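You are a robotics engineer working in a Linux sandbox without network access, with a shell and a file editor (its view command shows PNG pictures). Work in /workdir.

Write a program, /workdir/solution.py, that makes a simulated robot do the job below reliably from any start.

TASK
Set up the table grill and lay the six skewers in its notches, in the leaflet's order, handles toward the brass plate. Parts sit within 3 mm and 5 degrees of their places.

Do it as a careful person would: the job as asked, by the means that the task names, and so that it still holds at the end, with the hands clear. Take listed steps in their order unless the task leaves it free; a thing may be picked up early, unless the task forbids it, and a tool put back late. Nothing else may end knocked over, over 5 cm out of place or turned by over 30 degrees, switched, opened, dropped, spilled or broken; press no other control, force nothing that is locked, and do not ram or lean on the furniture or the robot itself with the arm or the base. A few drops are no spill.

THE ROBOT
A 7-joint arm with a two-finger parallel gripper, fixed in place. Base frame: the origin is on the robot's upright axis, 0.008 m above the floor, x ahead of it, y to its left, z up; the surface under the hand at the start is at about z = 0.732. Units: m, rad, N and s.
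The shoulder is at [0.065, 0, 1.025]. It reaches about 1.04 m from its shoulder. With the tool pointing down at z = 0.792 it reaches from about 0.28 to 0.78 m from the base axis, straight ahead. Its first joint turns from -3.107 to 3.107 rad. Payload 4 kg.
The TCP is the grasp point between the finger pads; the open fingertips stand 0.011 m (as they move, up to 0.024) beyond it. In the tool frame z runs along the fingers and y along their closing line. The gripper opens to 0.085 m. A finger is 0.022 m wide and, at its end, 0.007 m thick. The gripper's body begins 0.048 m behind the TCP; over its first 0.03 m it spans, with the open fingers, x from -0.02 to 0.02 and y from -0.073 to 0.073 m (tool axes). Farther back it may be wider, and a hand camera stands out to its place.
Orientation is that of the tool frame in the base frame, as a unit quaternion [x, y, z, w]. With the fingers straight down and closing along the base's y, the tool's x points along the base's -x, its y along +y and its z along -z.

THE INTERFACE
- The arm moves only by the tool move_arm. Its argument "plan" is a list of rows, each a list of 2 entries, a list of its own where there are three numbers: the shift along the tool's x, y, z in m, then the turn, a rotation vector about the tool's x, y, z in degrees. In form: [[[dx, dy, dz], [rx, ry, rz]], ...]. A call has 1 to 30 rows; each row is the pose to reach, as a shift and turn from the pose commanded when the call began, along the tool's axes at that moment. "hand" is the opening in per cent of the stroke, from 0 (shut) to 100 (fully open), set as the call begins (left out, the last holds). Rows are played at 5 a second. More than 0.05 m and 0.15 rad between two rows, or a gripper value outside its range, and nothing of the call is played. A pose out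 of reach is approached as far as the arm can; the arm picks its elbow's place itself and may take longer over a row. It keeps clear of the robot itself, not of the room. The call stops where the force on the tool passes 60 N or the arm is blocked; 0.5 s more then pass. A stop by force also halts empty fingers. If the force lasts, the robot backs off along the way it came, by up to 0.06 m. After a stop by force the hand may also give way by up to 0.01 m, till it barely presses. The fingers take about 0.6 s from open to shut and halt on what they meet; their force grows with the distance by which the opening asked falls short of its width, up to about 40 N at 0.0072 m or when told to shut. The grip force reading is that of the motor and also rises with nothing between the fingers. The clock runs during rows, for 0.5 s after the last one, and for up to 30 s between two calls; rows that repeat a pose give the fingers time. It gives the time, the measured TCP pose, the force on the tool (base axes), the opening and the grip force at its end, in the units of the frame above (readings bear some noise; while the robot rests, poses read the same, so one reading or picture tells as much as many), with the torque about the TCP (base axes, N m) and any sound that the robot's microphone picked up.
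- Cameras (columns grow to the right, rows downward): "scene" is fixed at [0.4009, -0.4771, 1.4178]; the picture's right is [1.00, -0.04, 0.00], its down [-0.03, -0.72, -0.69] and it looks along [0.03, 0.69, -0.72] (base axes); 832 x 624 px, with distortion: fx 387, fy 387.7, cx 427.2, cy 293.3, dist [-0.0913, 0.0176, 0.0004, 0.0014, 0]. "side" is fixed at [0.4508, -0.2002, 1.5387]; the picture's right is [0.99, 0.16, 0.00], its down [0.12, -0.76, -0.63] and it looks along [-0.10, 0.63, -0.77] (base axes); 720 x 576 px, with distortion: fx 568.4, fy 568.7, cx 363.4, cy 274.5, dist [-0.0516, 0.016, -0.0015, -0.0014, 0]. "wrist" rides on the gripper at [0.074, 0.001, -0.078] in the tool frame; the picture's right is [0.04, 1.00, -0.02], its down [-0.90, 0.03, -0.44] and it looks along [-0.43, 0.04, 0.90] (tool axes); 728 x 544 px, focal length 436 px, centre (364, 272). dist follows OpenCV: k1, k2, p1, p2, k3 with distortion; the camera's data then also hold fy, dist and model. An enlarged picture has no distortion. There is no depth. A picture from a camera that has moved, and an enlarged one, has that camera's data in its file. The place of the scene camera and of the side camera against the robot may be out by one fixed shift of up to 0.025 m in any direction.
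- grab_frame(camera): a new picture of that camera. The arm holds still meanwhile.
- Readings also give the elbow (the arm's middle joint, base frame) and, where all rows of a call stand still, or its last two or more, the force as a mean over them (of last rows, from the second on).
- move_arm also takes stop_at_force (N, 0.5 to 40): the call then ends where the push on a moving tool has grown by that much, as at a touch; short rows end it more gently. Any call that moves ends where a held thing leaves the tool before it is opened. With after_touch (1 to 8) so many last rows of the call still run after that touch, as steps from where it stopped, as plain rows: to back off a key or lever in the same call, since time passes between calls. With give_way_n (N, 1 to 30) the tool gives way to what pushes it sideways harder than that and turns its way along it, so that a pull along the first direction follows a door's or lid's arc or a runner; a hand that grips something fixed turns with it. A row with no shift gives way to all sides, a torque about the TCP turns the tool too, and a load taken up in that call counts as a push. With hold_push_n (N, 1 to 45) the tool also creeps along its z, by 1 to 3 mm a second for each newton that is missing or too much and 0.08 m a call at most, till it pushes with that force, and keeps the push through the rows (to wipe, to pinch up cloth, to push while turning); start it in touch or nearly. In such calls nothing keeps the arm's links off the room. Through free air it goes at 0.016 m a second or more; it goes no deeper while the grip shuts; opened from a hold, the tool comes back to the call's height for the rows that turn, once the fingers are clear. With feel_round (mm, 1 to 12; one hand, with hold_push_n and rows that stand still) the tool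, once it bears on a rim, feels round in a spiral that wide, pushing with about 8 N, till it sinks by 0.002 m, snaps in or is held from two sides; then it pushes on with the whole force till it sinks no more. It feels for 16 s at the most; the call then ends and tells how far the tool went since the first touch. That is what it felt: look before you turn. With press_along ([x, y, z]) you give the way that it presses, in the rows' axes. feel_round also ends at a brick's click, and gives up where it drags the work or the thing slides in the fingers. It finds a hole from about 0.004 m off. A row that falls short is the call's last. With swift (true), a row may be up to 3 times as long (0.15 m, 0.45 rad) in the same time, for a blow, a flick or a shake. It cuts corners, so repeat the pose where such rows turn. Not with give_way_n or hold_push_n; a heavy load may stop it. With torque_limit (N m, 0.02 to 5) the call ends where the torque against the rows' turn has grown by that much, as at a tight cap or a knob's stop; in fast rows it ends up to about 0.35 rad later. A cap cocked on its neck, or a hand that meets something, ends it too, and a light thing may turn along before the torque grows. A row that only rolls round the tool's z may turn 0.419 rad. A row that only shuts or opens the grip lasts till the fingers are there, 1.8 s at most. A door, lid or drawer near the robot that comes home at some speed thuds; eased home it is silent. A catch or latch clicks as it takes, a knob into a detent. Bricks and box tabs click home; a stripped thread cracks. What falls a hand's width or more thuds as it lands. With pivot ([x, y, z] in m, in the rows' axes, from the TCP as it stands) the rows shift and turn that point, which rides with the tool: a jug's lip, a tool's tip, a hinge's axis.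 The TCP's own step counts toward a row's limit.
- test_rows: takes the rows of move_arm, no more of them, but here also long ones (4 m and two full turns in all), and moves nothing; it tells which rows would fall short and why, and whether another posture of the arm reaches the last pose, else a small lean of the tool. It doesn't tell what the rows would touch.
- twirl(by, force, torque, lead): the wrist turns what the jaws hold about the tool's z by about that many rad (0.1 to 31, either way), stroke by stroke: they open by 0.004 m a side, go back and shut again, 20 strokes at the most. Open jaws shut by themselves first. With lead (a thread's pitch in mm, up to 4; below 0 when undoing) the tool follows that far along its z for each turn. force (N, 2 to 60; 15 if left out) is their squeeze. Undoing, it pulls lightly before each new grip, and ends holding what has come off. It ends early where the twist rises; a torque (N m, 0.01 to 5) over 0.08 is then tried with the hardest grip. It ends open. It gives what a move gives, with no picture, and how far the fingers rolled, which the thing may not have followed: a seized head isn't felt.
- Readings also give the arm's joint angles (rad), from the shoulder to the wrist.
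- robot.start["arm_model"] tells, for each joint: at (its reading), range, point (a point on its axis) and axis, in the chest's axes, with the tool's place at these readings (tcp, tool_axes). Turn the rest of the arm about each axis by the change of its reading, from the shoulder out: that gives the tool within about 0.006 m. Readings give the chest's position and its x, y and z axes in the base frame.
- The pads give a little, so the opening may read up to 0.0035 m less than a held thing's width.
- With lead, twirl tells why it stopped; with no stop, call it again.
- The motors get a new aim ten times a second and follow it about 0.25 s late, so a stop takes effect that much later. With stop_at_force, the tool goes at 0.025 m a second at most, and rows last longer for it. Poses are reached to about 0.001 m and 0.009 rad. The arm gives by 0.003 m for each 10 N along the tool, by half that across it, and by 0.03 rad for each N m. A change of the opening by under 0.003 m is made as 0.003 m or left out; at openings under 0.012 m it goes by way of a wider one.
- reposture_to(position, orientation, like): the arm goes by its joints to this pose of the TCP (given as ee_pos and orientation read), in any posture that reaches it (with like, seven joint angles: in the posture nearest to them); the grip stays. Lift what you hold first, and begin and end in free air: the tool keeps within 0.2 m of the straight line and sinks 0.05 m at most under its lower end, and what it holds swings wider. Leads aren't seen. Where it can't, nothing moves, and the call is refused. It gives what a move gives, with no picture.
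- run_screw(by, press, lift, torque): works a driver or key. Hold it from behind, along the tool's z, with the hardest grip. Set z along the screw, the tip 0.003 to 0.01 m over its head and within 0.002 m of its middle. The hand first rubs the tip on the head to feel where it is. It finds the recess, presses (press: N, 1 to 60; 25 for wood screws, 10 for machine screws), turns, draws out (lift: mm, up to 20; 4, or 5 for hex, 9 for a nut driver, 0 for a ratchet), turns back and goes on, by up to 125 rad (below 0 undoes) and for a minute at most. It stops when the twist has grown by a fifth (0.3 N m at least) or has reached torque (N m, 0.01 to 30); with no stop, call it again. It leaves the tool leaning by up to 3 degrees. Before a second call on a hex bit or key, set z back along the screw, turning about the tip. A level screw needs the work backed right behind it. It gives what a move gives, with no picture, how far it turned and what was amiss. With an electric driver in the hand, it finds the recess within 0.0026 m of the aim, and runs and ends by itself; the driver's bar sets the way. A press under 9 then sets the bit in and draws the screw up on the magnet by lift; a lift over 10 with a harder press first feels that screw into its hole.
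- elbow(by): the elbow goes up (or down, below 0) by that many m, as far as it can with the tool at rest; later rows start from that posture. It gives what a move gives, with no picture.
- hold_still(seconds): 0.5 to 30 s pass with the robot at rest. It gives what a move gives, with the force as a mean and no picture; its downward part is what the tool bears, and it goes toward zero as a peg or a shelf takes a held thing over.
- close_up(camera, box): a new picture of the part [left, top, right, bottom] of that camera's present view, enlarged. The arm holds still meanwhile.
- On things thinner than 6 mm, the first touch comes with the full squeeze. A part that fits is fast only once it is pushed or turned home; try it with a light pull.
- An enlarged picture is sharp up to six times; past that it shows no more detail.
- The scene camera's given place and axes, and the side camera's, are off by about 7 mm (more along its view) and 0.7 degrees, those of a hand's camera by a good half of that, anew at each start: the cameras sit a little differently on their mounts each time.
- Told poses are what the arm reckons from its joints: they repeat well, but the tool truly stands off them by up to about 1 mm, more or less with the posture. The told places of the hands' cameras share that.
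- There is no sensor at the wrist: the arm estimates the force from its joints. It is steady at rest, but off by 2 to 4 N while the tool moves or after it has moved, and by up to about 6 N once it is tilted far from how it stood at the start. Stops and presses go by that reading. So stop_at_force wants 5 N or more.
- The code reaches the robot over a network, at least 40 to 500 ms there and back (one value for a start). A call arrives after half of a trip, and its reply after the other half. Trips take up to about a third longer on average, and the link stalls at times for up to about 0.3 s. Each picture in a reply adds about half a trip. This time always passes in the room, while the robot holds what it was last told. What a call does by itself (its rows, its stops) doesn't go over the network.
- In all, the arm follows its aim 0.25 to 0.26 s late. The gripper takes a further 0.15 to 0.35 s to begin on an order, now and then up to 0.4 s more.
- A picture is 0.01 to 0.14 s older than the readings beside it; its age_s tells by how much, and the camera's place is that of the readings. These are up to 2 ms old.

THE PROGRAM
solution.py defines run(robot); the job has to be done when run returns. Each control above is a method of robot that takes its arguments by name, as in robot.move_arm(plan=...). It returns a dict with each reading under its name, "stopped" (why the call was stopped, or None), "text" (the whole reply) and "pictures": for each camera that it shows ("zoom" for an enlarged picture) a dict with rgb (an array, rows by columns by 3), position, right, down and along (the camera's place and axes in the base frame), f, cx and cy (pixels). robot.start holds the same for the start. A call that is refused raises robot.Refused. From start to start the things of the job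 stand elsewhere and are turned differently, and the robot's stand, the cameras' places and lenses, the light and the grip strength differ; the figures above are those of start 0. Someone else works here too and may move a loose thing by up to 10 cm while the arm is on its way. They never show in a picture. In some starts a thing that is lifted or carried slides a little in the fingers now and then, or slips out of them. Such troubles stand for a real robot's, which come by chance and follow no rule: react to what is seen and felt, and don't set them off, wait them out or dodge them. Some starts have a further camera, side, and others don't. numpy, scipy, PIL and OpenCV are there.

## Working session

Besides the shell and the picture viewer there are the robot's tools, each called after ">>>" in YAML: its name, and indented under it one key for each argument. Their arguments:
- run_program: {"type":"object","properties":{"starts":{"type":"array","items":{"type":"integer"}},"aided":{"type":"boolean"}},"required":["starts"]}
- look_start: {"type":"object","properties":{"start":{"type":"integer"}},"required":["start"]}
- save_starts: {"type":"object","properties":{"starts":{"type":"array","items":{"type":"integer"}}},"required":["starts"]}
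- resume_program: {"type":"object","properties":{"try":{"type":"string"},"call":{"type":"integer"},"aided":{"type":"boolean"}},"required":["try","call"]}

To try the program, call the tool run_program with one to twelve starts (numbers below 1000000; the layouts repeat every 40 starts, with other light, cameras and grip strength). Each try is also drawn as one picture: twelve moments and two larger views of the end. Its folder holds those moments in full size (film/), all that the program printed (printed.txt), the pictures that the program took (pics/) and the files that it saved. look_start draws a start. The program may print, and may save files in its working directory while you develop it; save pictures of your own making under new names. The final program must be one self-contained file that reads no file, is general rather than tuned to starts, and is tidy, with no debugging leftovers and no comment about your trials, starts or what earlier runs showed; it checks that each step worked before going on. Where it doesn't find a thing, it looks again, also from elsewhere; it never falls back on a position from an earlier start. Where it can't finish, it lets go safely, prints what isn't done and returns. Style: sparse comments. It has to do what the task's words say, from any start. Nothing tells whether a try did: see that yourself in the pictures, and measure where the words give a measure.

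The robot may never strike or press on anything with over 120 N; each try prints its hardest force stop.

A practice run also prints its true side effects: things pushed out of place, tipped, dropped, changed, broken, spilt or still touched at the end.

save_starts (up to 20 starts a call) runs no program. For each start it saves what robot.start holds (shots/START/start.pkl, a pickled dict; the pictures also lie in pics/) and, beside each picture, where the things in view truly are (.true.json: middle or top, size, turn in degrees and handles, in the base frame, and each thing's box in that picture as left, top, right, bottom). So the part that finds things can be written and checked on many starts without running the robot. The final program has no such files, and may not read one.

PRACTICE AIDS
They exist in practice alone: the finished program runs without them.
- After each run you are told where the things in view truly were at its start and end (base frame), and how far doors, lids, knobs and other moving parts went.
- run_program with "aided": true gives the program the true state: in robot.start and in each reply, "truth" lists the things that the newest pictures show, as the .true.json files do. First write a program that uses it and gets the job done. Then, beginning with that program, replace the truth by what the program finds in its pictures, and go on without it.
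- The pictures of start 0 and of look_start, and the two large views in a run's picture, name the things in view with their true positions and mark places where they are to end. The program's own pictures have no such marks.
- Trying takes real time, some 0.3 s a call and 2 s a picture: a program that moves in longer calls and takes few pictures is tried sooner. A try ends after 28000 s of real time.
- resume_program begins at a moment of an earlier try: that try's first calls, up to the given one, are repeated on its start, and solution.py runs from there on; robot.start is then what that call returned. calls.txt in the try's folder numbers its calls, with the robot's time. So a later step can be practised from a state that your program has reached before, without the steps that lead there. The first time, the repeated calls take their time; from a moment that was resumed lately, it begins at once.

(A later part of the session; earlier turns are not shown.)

View /workdir/view/a.jpg

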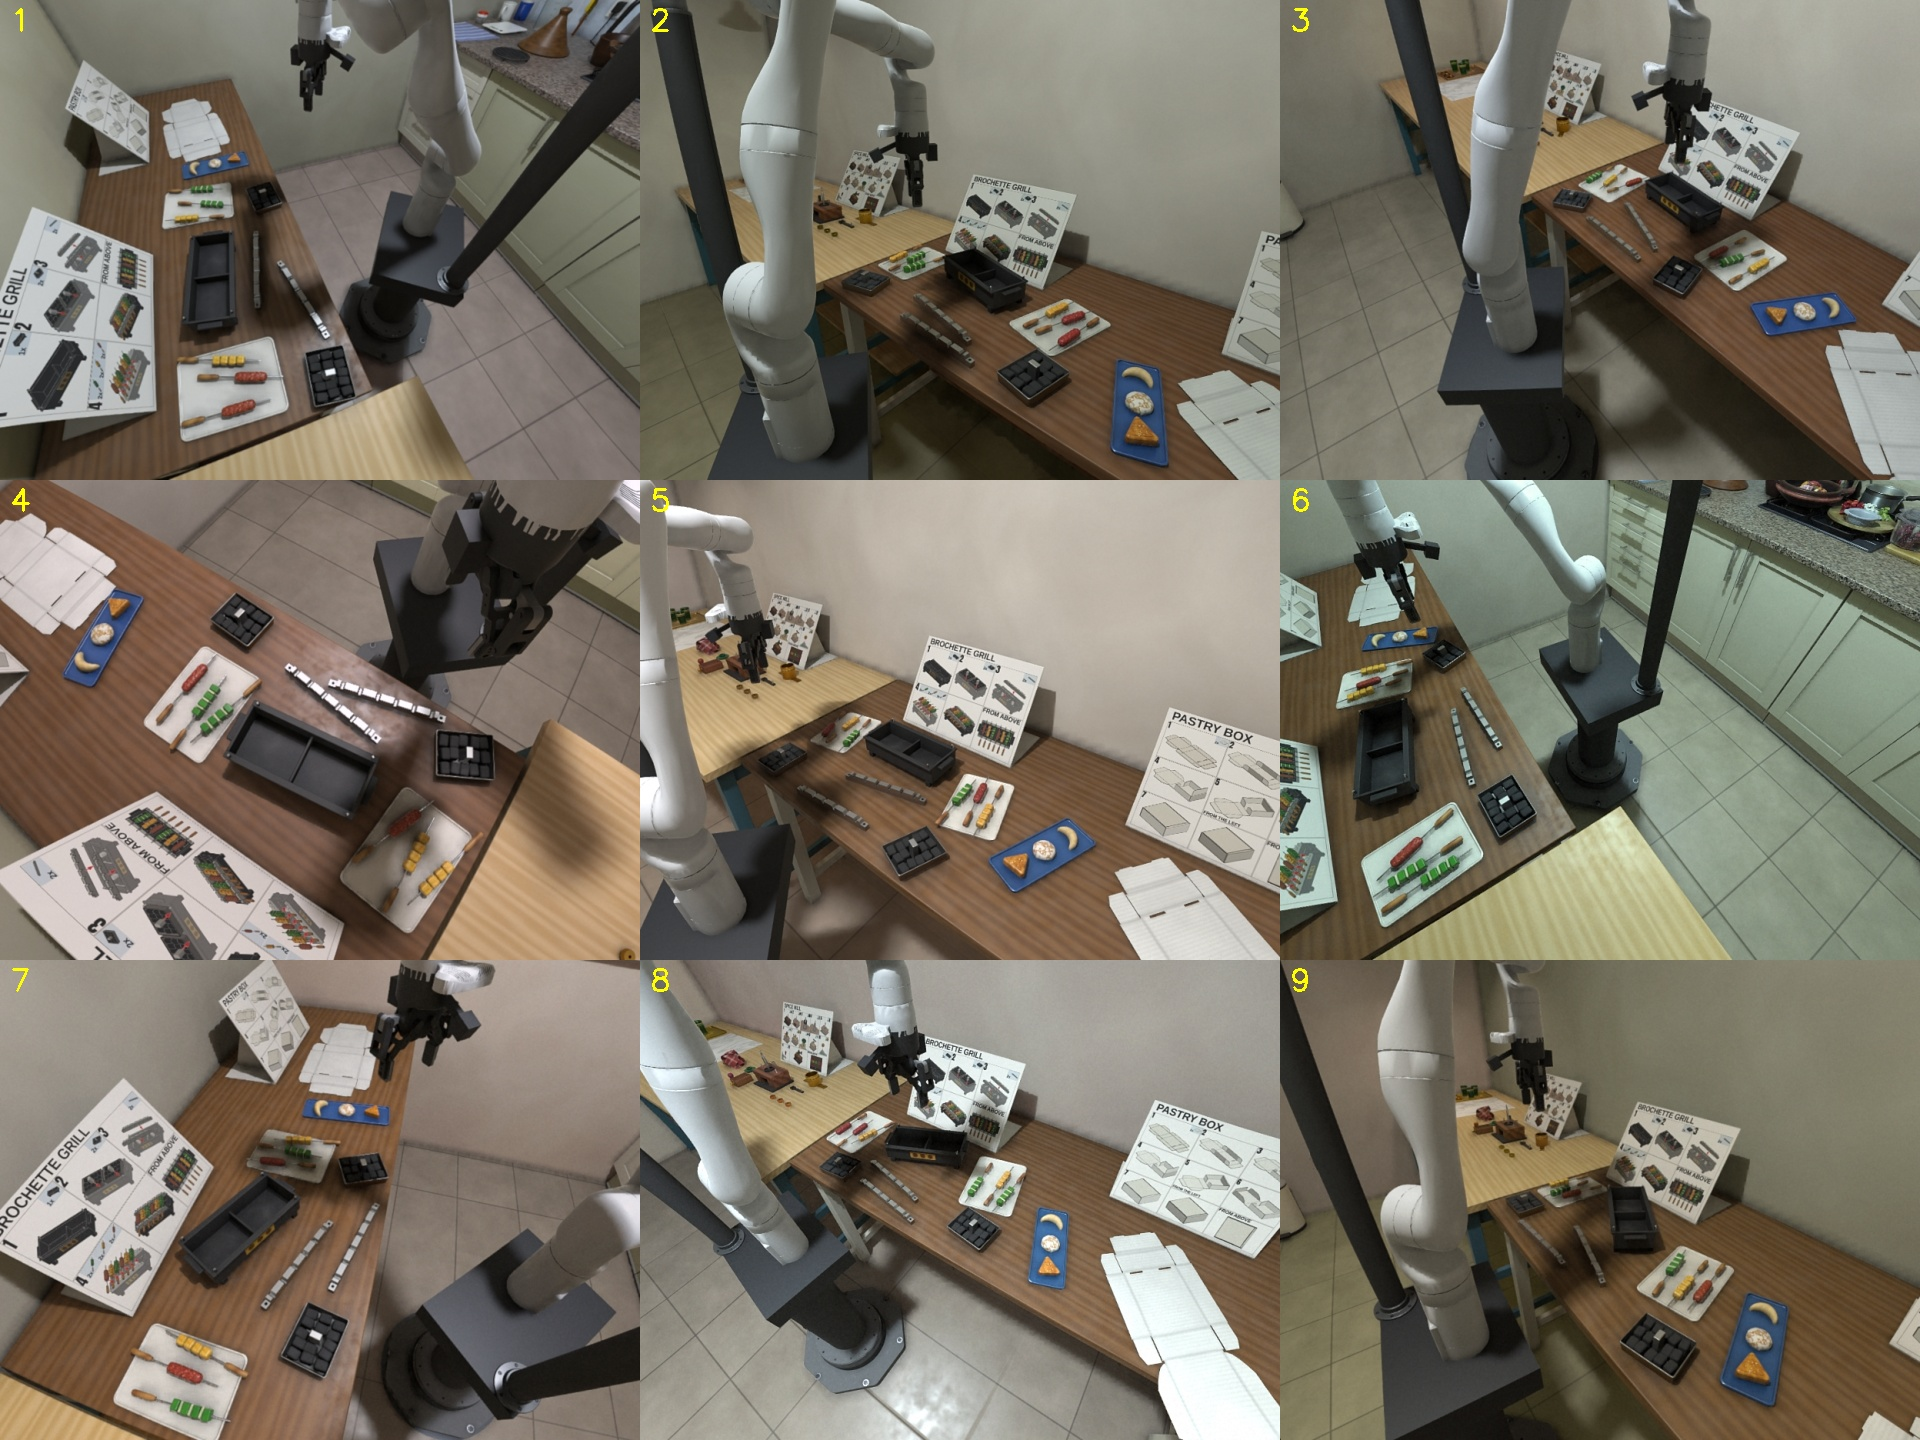

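View /workdir/view/b.jpg

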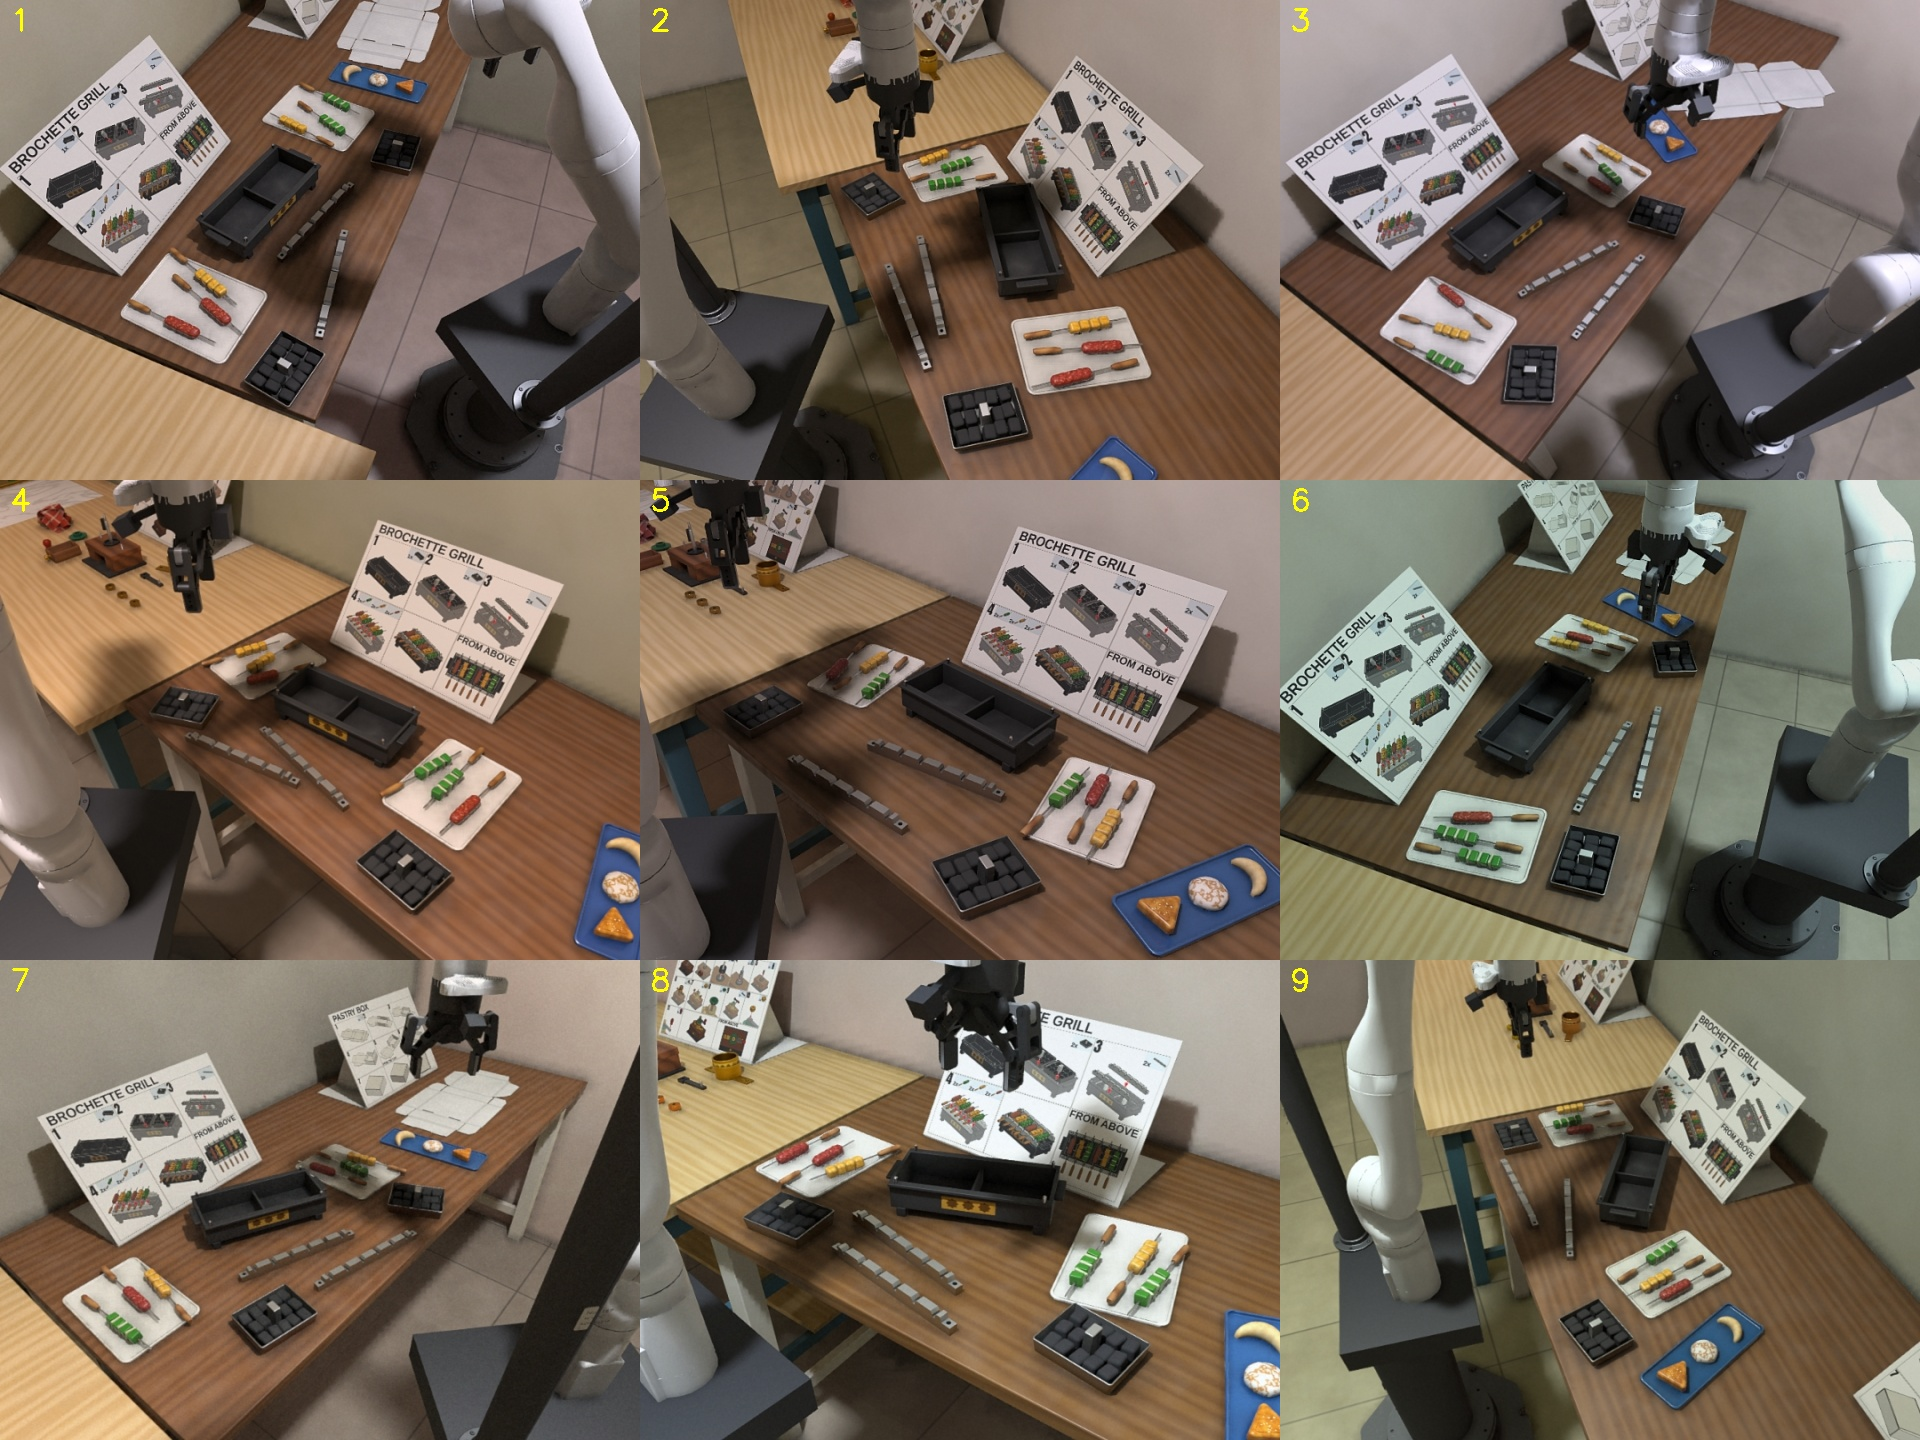

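View /workdir/view/c.jpg

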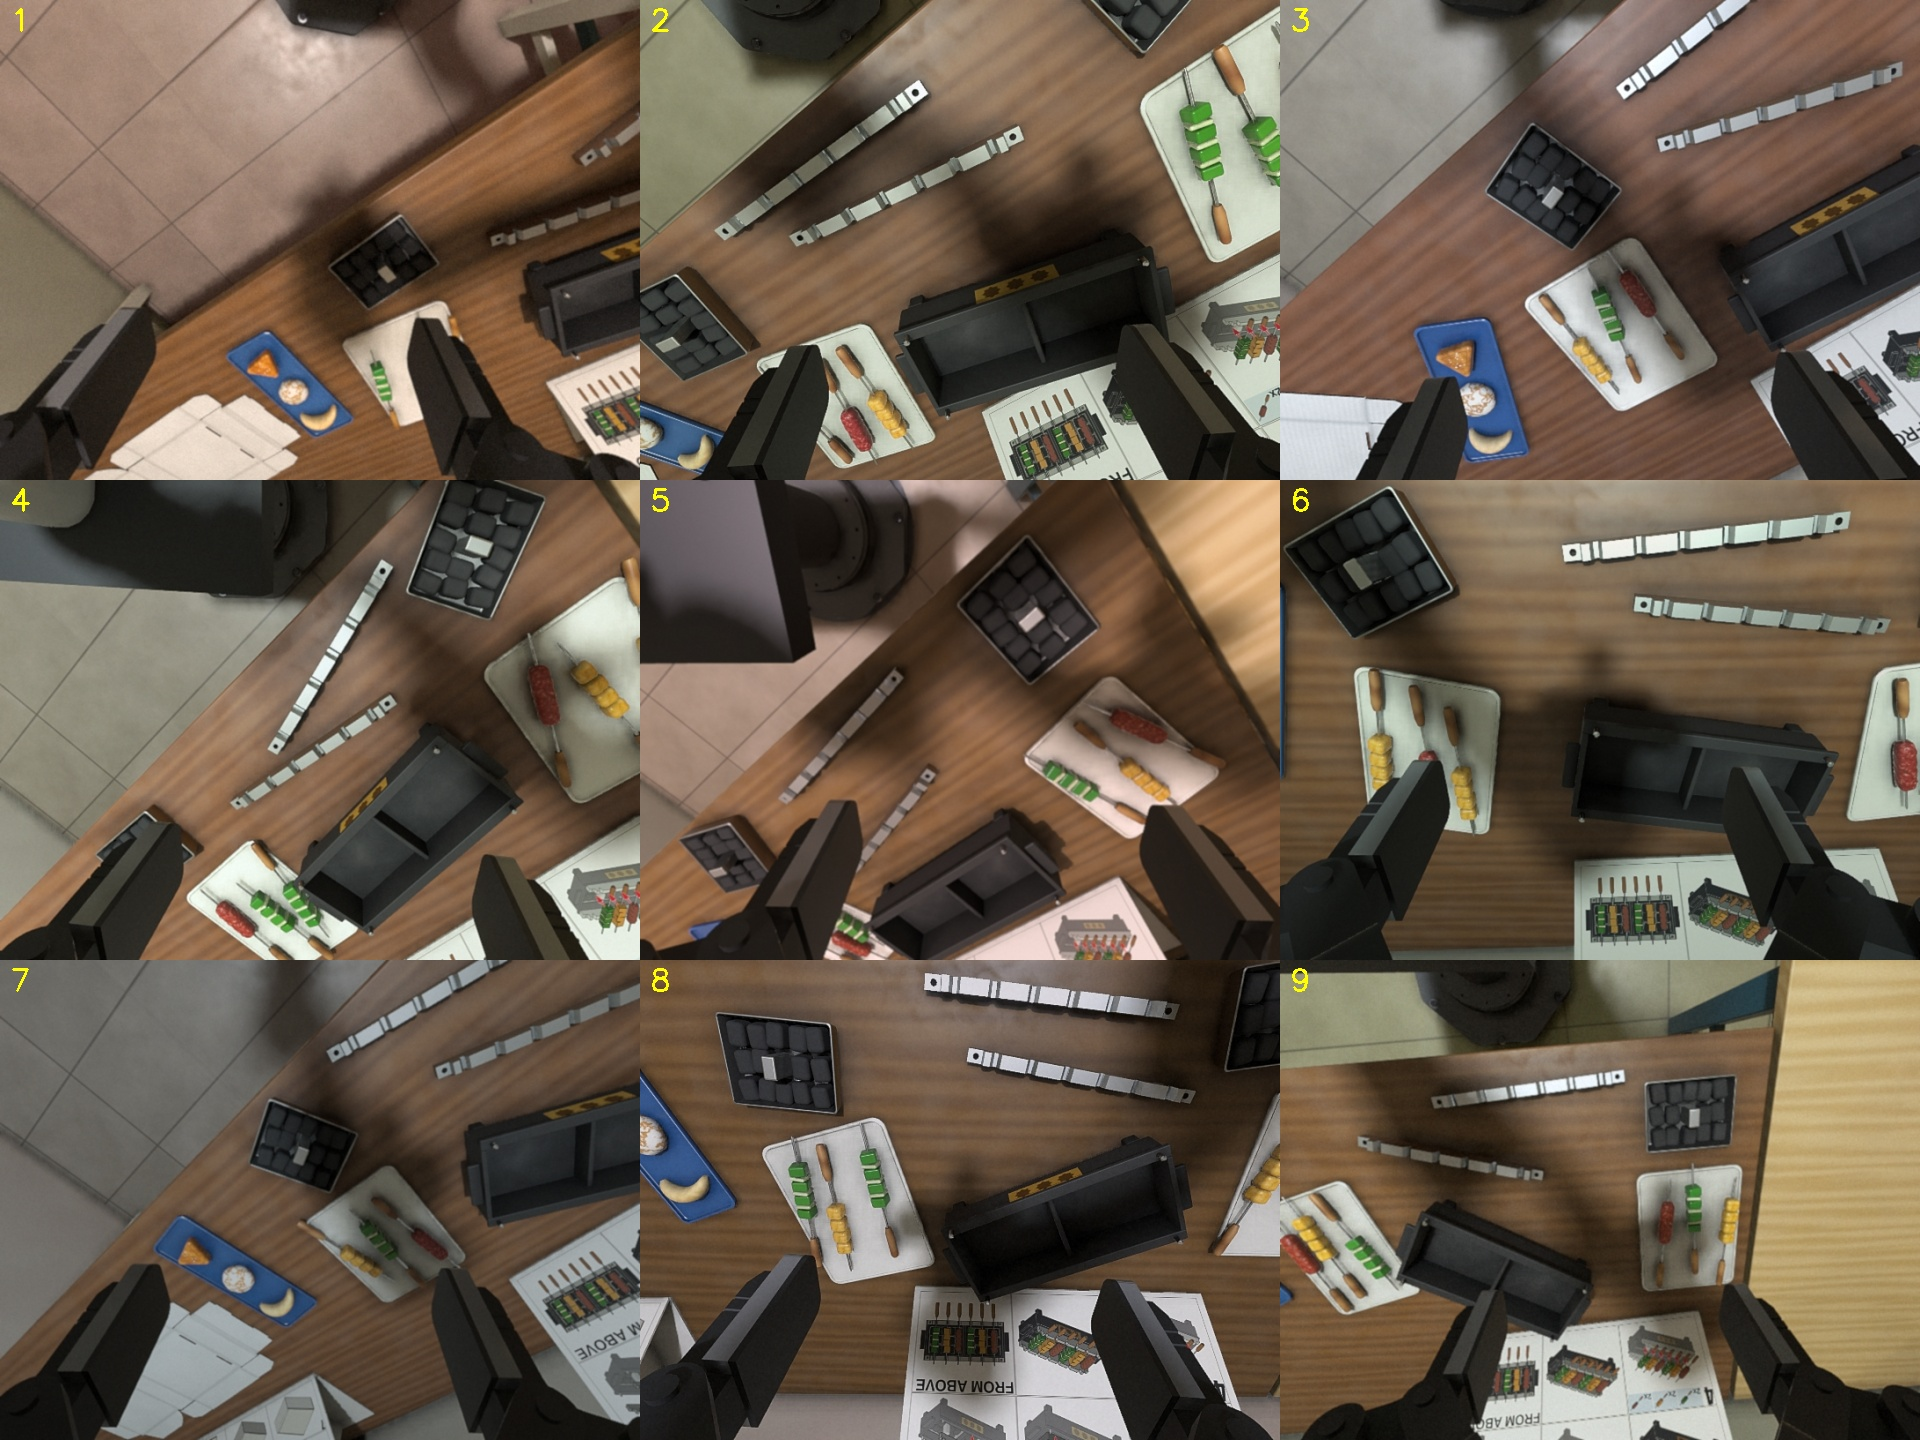

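```bash
cd /workdir && cat > dev/base.py <<'E'
import numpy as np, pickle, json, time
from scipy.spatial.transform import Rotation as Rot, Slerp

def down(yaw, tilt=0.0):
    """tool x (camera side) points along yaw"""
    x=np.array([np.cos(yaw),np.sin(yaw),0]); z=np.array([0,0,-1.]); y=np.cross(z,x)
    return np.column_stack([x,y,z])@Rot.from_rotvec([0,tilt,0]).as_matrix()

class Arm:
    def __init__(s,robot):
        s.r=robot; s.last=robot.start
        s.p=np.array(s.last['ee_pos']); s.R=Rot.from_quat(s.last['orientation']).as_matrix()
    def go(s,p,R=None,step=0.045,astep=0.14,**kw):
        p=np.array(p,float); R=s.R if R is None else R
        d=s.R.T@(p-s.p); rv=Rot.from_matrix(s.R.T@R).as_rotvec()
        n=max(1,int(np.ceil(max(np.linalg.norm(d)/step,np.linalg.norm(rv)/astep))))
        assert n<=30
        plan=[[list(d*i/n),list(np.degrees(rv*i/n))] for i in range(1,n+1)]
        s.last=s.r.move_arm(plan=plan,**kw)
        s.p=p;s.R=R
        e=np.array(s.last['ee_pos'])-p
        er=Rot.from_matrix(R.T@Rot.from_quat(s.last['orientation']).as_matrix()).as_rotvec()
        print('go',p.round(4),'err',(e*1000).round(1),np.degrees(er).round(2),s.last['stopped'],s.last['clock'],s.last['joint angles'])
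        return s.last
E
cat dev/base.py > solution.py; cat >> solution.py <<'E'
def run(robot):
    print(robot.start['truth'])
    print([a for a in dir(robot) if not a.startswith('__')])
    T=robot.start['truth']
    if isinstance(T,dict): T=T['things']
    g=[t for t in T if t['name']=='table grill'][0]
    a=Arm(robot)
    c=np.array(g['centre']); az=np.arctan2(c[1],c[0])
    u=np.array([np.cos(az),np.sin(az),0])
    r=a.go(c+[0,0,0.22]-u*0.05,down(az+np.pi,np.radians(-15)))
    print(r['text'],r.keys(),r['pictures'].keys())
    r=robot.grab_frame(camera='wrist'); print(r['text'],r.keys())
    r=robot.close_up(camera='wrist',box=[150,150,580,470]); print(r['text'],{k:v for k,v in r['pictures']['zoom'].items() if k!='rgb'},r['pictures']['zoom']['rgb'].shape)
    r=robot.close_up(camera='side',box=[340,0,590,220])
    r=robot.close_up(camera='side',box=[440,120,540,220]);print(r['text'],{k:v for k,v in r['pictures']['zoom'].items() if k!='rgb'},r['pictures']['zoom']['rgb'].shape)
    r=robot.close_up(camera='side',box=[230,220,380,350])
    r=robot.close_up(camera='side',box=[300,170,470,290])
    r=robot.close_up(camera='side',box=[440,270,590,390])
    r=robot.close_up(camera='side',box=[415,370,535,470])
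    r=a.go(c+[0,0,0.18]+u*0.0,down(az+np.pi,np.radians(20)))
    r=robot.grab_frame(camera='wrist')
    print(r.get('truth'))
E
```

```text
(no output)
```

>>> run_program:
  starts: [0]
  aided: true

```text
start 0: the program ran to its end; ended at 6 s after 11 calls; force stops 0; side effects: none; picture: runs/003_start0/film.png
truly, at the start (base frame, m): table grill middle [0.366, 0.538, 0.773], turned -21.0 degrees; charcoal basket middle [-0.001, 0.569, 0.756], turned 35.0 degrees; charcoal basket middle [0.541, 0.181, 0.756], turned 139.0 degrees; notched rail middle [0.22, 0.373, 0.744], turned -34.0 degrees; notched rail middle [0.254, 0.421, 0.744], turned -45.0 degrees; mince skewer middle [0.195, 0.693, 0.746], turned -34.0 degrees; chicken skewer middle [0.561, 0.377, 0.746], turned 149.0 degrees; pepper skewer middle [0.091, 0.737, 0.746], turned 139.0 degrees; mince skewer middle [0.643, 0.338, 0.746], turned 142.0 degrees; chicken skewer middle [0.13, 0.7, 0.746], turned 144.0 degrees; pepper skewer middle [0.605, 0.383, 0.746], turned 156.0 degrees; oblong plate middle [0.14, 0.712, 0.735], turned -36.0 degrees
truly, at the end (base frame, m): table grill middle [0.366, 0.538, 0.773], turned -21.0 degrees; charcoal basket middle [-0.001, 0.569, 0.756], turned 35.0 degrees; charcoal basket middle [0.541, 0.181, 0.756], turned 139.0 degrees; notched rail middle [0.22, 0.373, 0.744], turned -34.0 degrees; notched rail middle [0.254, 0.421, 0.744], turned -45.0 degrees; mince skewer middle [0.195, 0.693, 0.746], turned -34.0 degrees; chicken skewer middle [0.561, 0.377, 0.746], turned 149.0 degrees; pepper skewer middle [0.091, 0.737, 0.746], turned 139.0 degrees; mince skewer middle [0.643, 0.338, 0.746], turned 142.0 degrees; chicken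 skewer middle [0.13, 0.7, 0.746], turned 144.0 degrees; pepper skewer middle [0.605, 0.383, 0.746], turned 156.0 degrees; grill leaflet middle [0.466, 0.807, 0.864], turned -33.0 degrees; oblong plate middle [0.14, 0.712, 0.735], turned -36.0 degrees; oblong plate middle [0.617, 0.374, 0.735], turned -26.0 degrees
 'cx': 362.3, 'cy': 207.7, 'age_s': 0.031} (544, 728, 3)
5.73 times; it has an f, cx and cy of its own {'position': array([ 0.4508, -0.2002,  1.5387]), 'right': array([0.9872, 0.1594, 0.    ]), 'down': array([ 0.1234, -0.7639, -0.6334]), 'along': array([-0.101 ,  0.6253, -0.7738]), 'f': 3255.8, 'cx': -370.1, 'cy': 891.0, 'age_s': 0.046} (579, 720, 3)
go [0.366 0.538 0.953] err [-3.9 -5.7  4.6] [-0.23 -4.64  0.17] None 5.5 [1.033, 1.168, -0.084, 0.195, 0.052, 2.047, 3.053]
[{'name': 'table grill', 'centre': [0.366, 0.538, 0.773], 'size': [0.287, 0.122, 0.083], 'yaw': -21.0, 'tilt': 0, 'foot_top_z': [0.732, 0.815]}, {'name': 'charcoal basket', 'centre': [-0.001, 0.569, 0.756], 'size': [0.117, 0.092, 0.048], 'yaw': 35.0, 'tilt': 0, 'foot_top_z': [0.732, 0.78]}, {'name': 'charcoal basket', 'centre': [0.541, 0.181, 0.756], 'size': [0.117, 0.092, 0.048], 'yaw': 139.0, 'tilt': 0, 'foot_top_z': [0.732, 0.78]}, {'name': 'notched rail', 'centre': [0.22, 0.373, 0.744], 'size': [0.251, 0.013, 0.025], 'yaw': -34.0, 'tilt': 0, 'foot_top_z': [0.732, 0.757]}, {'name': 'notched rail', 'centre': [0.254, 0.421, 0.744], 'size': [0.251, 0.013, 0.025], 'yaw': -45.0, 'tilt': 0, 'foot_top_z': [0.732, 0.757]}, {'name': 'mince skewer', 'centre': [0.195, 0.693, 0.746], 'size': [0.02, 0.193, 0.02], 'yaw': -34.0, 'tilt': 0, 'foot_top_z': [0.736, 0.756]}, {'name': 'chicken skewer', 'centre': [0.561, 0.377, 0.746], 'size': [0.02, 0.193, 0.02], 'yaw': 149.0, 'tilt': 0, 'foot_top_z': [0.736,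 0.756]}, {'name': 'pepper skewer', 'centre': [0.091, 0.737, 0.746], 'size': [0.02, 0.193, 0.02], 'yaw': 139.0, 'tilt': 0, 'foot_top_z': [0.736, 0.756]}, {'name': 'mince skewer', 'centre': [0.643, 0.338, 0.746], 'size': [0.02, 0.193, 0.02], 'yaw': 142.0, 'tilt': 0, 'foot_top_z': [0.736, 0.756]}, {'name': 'chicken skewer', 'centre': [0.13, 0.7, 0.746], 'size': [0.02, 0.193, 0.02], 'yaw': 144.0, 'tilt': 0, 'foot_top_z': [0.736, 0.756]}, {'name': 'pepper skewer', 'centre': [0.605, 0.383, 0.746], 'size': [0.02, 0.193, 0.02], 'yaw': 156.0, 'tilt': 0, 'foot_top_z': [0.736, 0.756]}, {'name': 'grill leaflet', 'centre': [0.466, 0.807, 0.864], 'size': [0.42, 0.193, 0.265], 'yaw': -33.0, 'tilt': 0, 'foot_top_z': [0.732, 0.997]}, {'name': 'oblong plate', 'centre': [0.14, 0.712, 0.735], 'size': [0.143, 0.221, 0.006], 'yaw': -36.0, 'tilt': 0, 'foot_top_z': [0.732, 0.738]}, {'name': 'oblong plate', 'centre': [0.617, 0.374, 0.735], 'size': [0.143, 0.221, 0.006], 'yaw': -26.0, 'tilt': 0, 'foot_top_z': [0.732, 0.738]}]
```

```bash
cd /workdir/runs/003_start0 && ls -R . | head -70; cut -c1-900 printed.txt | sed -n 2,40p | grep -v "^\[{'name"; cat calls.txt | cut -c1-200
```

```text
.:
calls.txt
film
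film.png
pics
printed.txt
solution.py

./film:
00_0s.png
01_0s.png
02_0s.png
03_5s.png
04_5s.png
05_5s.png
06_5s.png
07_5s.png
08_5s.png
09_6s.png
10_6s.png
11_6s.png

./pics:
000_scene.json
000_scene.png
000_side.json
000_side.png
000_wrist.json
000_wrist.png
002_wrist.json
002_wrist.png
003_zoom.json
003_zoom.png
004_zoom.json
004_zoom.png
005_zoom.json
005_zoom.png
006_zoom.json
006_zoom.png
007_zoom.json
007_zoom.png
008_zoom.json
008_zoom.png
009_zoom.json
009_zoom.png
012_wrist.json
012_wrist.png
['Refused', '_answer', '_n', 'start']
go [0.3379 0.4967 0.993 ] err [ 0.3  0.4 -0.1] [-0.28  0.45 -0.37] None 2.2 [1.007, 0.487, -0.099, 1.426, 0.086, 0.977, 2.995]
clock: 2.2
ee_pos: [0.3382, 0.4971, 0.9929]
orientation: [-0.467, 0.875, 0.061, 0.111]
force: [1.0, -1.3, -0.9]
moment: [0.19, 0.04, 0.05]
width: 0.0853
gripper_force: 0.1
joint angles: [1.007, 0.487, -0.099, 1.426, 0.086, 0.977, 2.995]
elbow: [0.1698, 0.163, 1.3971]
joints allow a turn about the tool's z of: [6.283, -0.698]
chest position: [0.0, 0.0001, 1.0246]
chest axes: [[1.0, 0.0, 0.0], [0.0, 1.0, 0.0], [0.0, 0.0, 1.0]] dict_keys(['stopped', 'text', 'clock', 'ee_pos', 'orientation', 'force', 'moment', 'width', 'gripper_force', 'joint angles', 'elbow', "joints allow a turn about the tool's z of", 'chest position', 'chest axes', 'truth', 'pictures']) dict_keys([])
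taken dict_keys(['stopped', 'text', 'taken', 'truth', 'pictures'])
1.69 times; it has an f, cx and cy of its own {'position': array([0.2862, 0.4219, 1.0497]), 'right': array([-0.853 ,  0.5219,  0.0123]), 'down': array([0.4038, 0.6448, 0.649 ]), 'along': array([ 0.3308,  0.5585, -0.7606]), 'f': 737.5, 'cx': 362.3, 'cy': 207.7, 'age_s': 0.031} (544, 728, 3)
5.73 times; it has an f, cx and cy of its own {'position': array([ 0.4508, -0.2002,  1.5387]), 'right': array([0.9872, 0.1594, 0.    ]), 'down': array([ 0.1234, -0.7639, -0.6334]), 'along': array([-0.101 ,  0.6253, -0.7738]), 'f': 3255.8, 'cx': -370.1, 'cy': 891.0, 'age_s': 0.046} (579, 720, 3)
go [0.366 0.538 0.953] err [-3.9 -5.7  4.6] [-0.23 -4.64  0.17] None 5.5 [1.033, 1.168, -0.084, 0.195, 0.052, 2.047, 3.053]
1 2.2 s move_arm
2 2.3 s grab_frame
3 2.4 s close_up
4 2.6 s close_up
5 2.9 s close_up
6 3.0 s close_up
7 3.1 s close_up
8 3.2 s close_up
9 3.4 s close_up
10 5.5 s move_arm
11 5.5 s grab_frame
```

View /workdir/runs/003_start0/film.png

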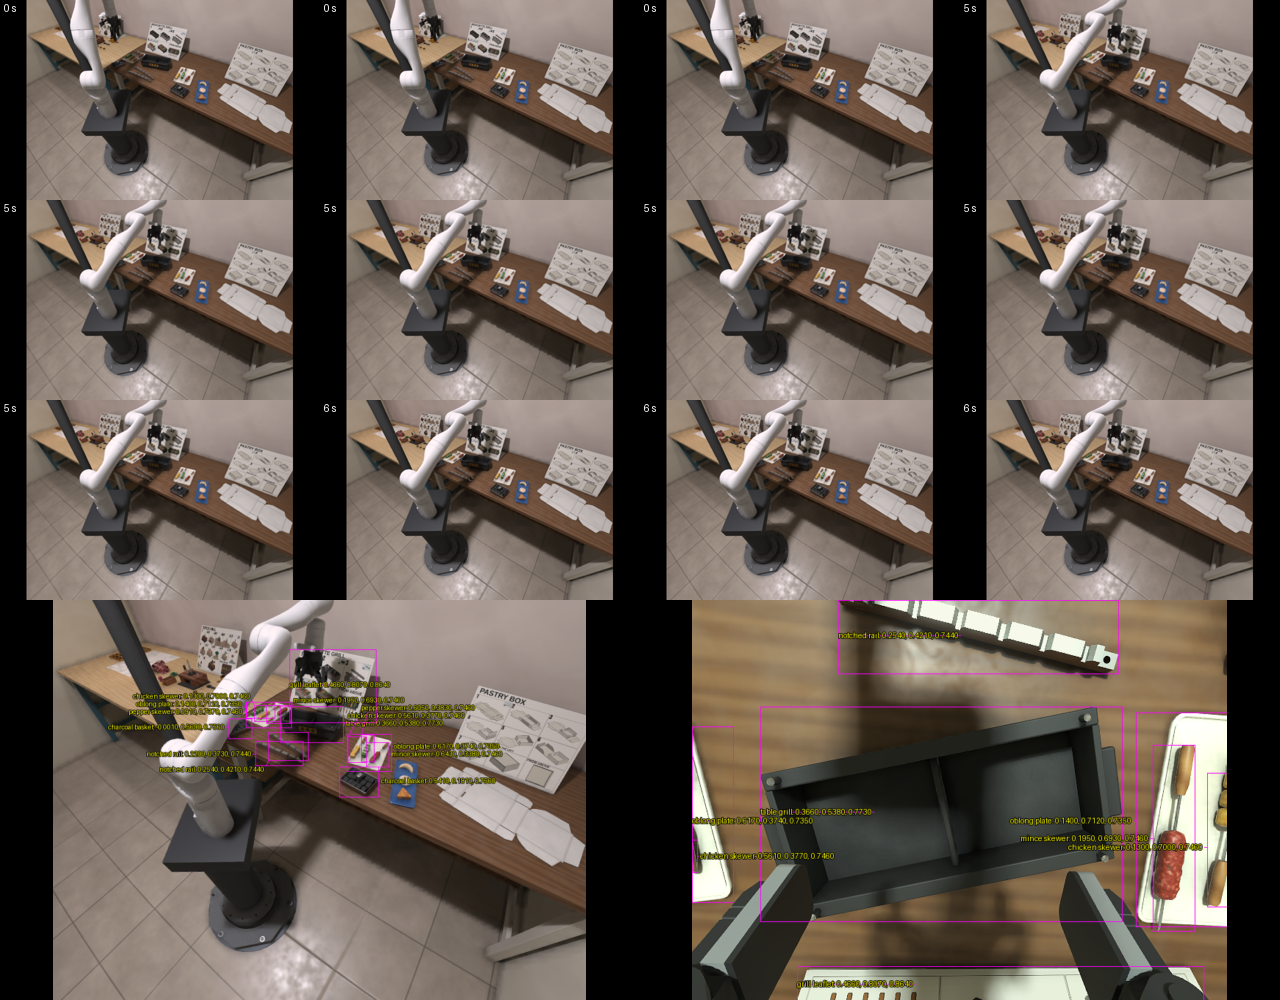

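```bash
cd /workdir && cat > dev/m.py <<'E'
import sys,cv2,numpy as np
# usage: out cols width files...
out=sys.argv[1];cols=int(sys.argv[2]);w=int(sys.argv[3]);h=w*3//4
ims=[]
for f in sys.argv[4:]:
    im=cv2.imread(f)
    k=min(w/im.shape[1],h/im.shape[0])
    im=cv2.resize(im,None,fx=k,fy=k,interpolation=cv2.INTER_AREA if k<1 else cv2.INTER_CUBIC)
    o=np.zeros((h,w,3),np.uint8);o[:im.shape[0],:im.shape[1]]=im[:h,:w]
    cv2.putText(o,f.split('/')[-1][:-4],(5,18),0,0.6,(0,255,255),2)
    ims.append(o)
while len(ims)%cols: ims.append(ims[0]*0)
cv2.imwrite(out,np.vstack([np.hstack(ims[i:i+cols]) for i in range(0,len(ims),cols)]))
E
P=runs/003_start0/pics; python3 dev/m.py view/a.jpg 2 720 $P/002_wrist.png $P/004_zoom.png $P/005_zoom.png $P/006_zoom.png $P/008_zoom.png $P/009_zoom.png
```

```text
(no output)
```

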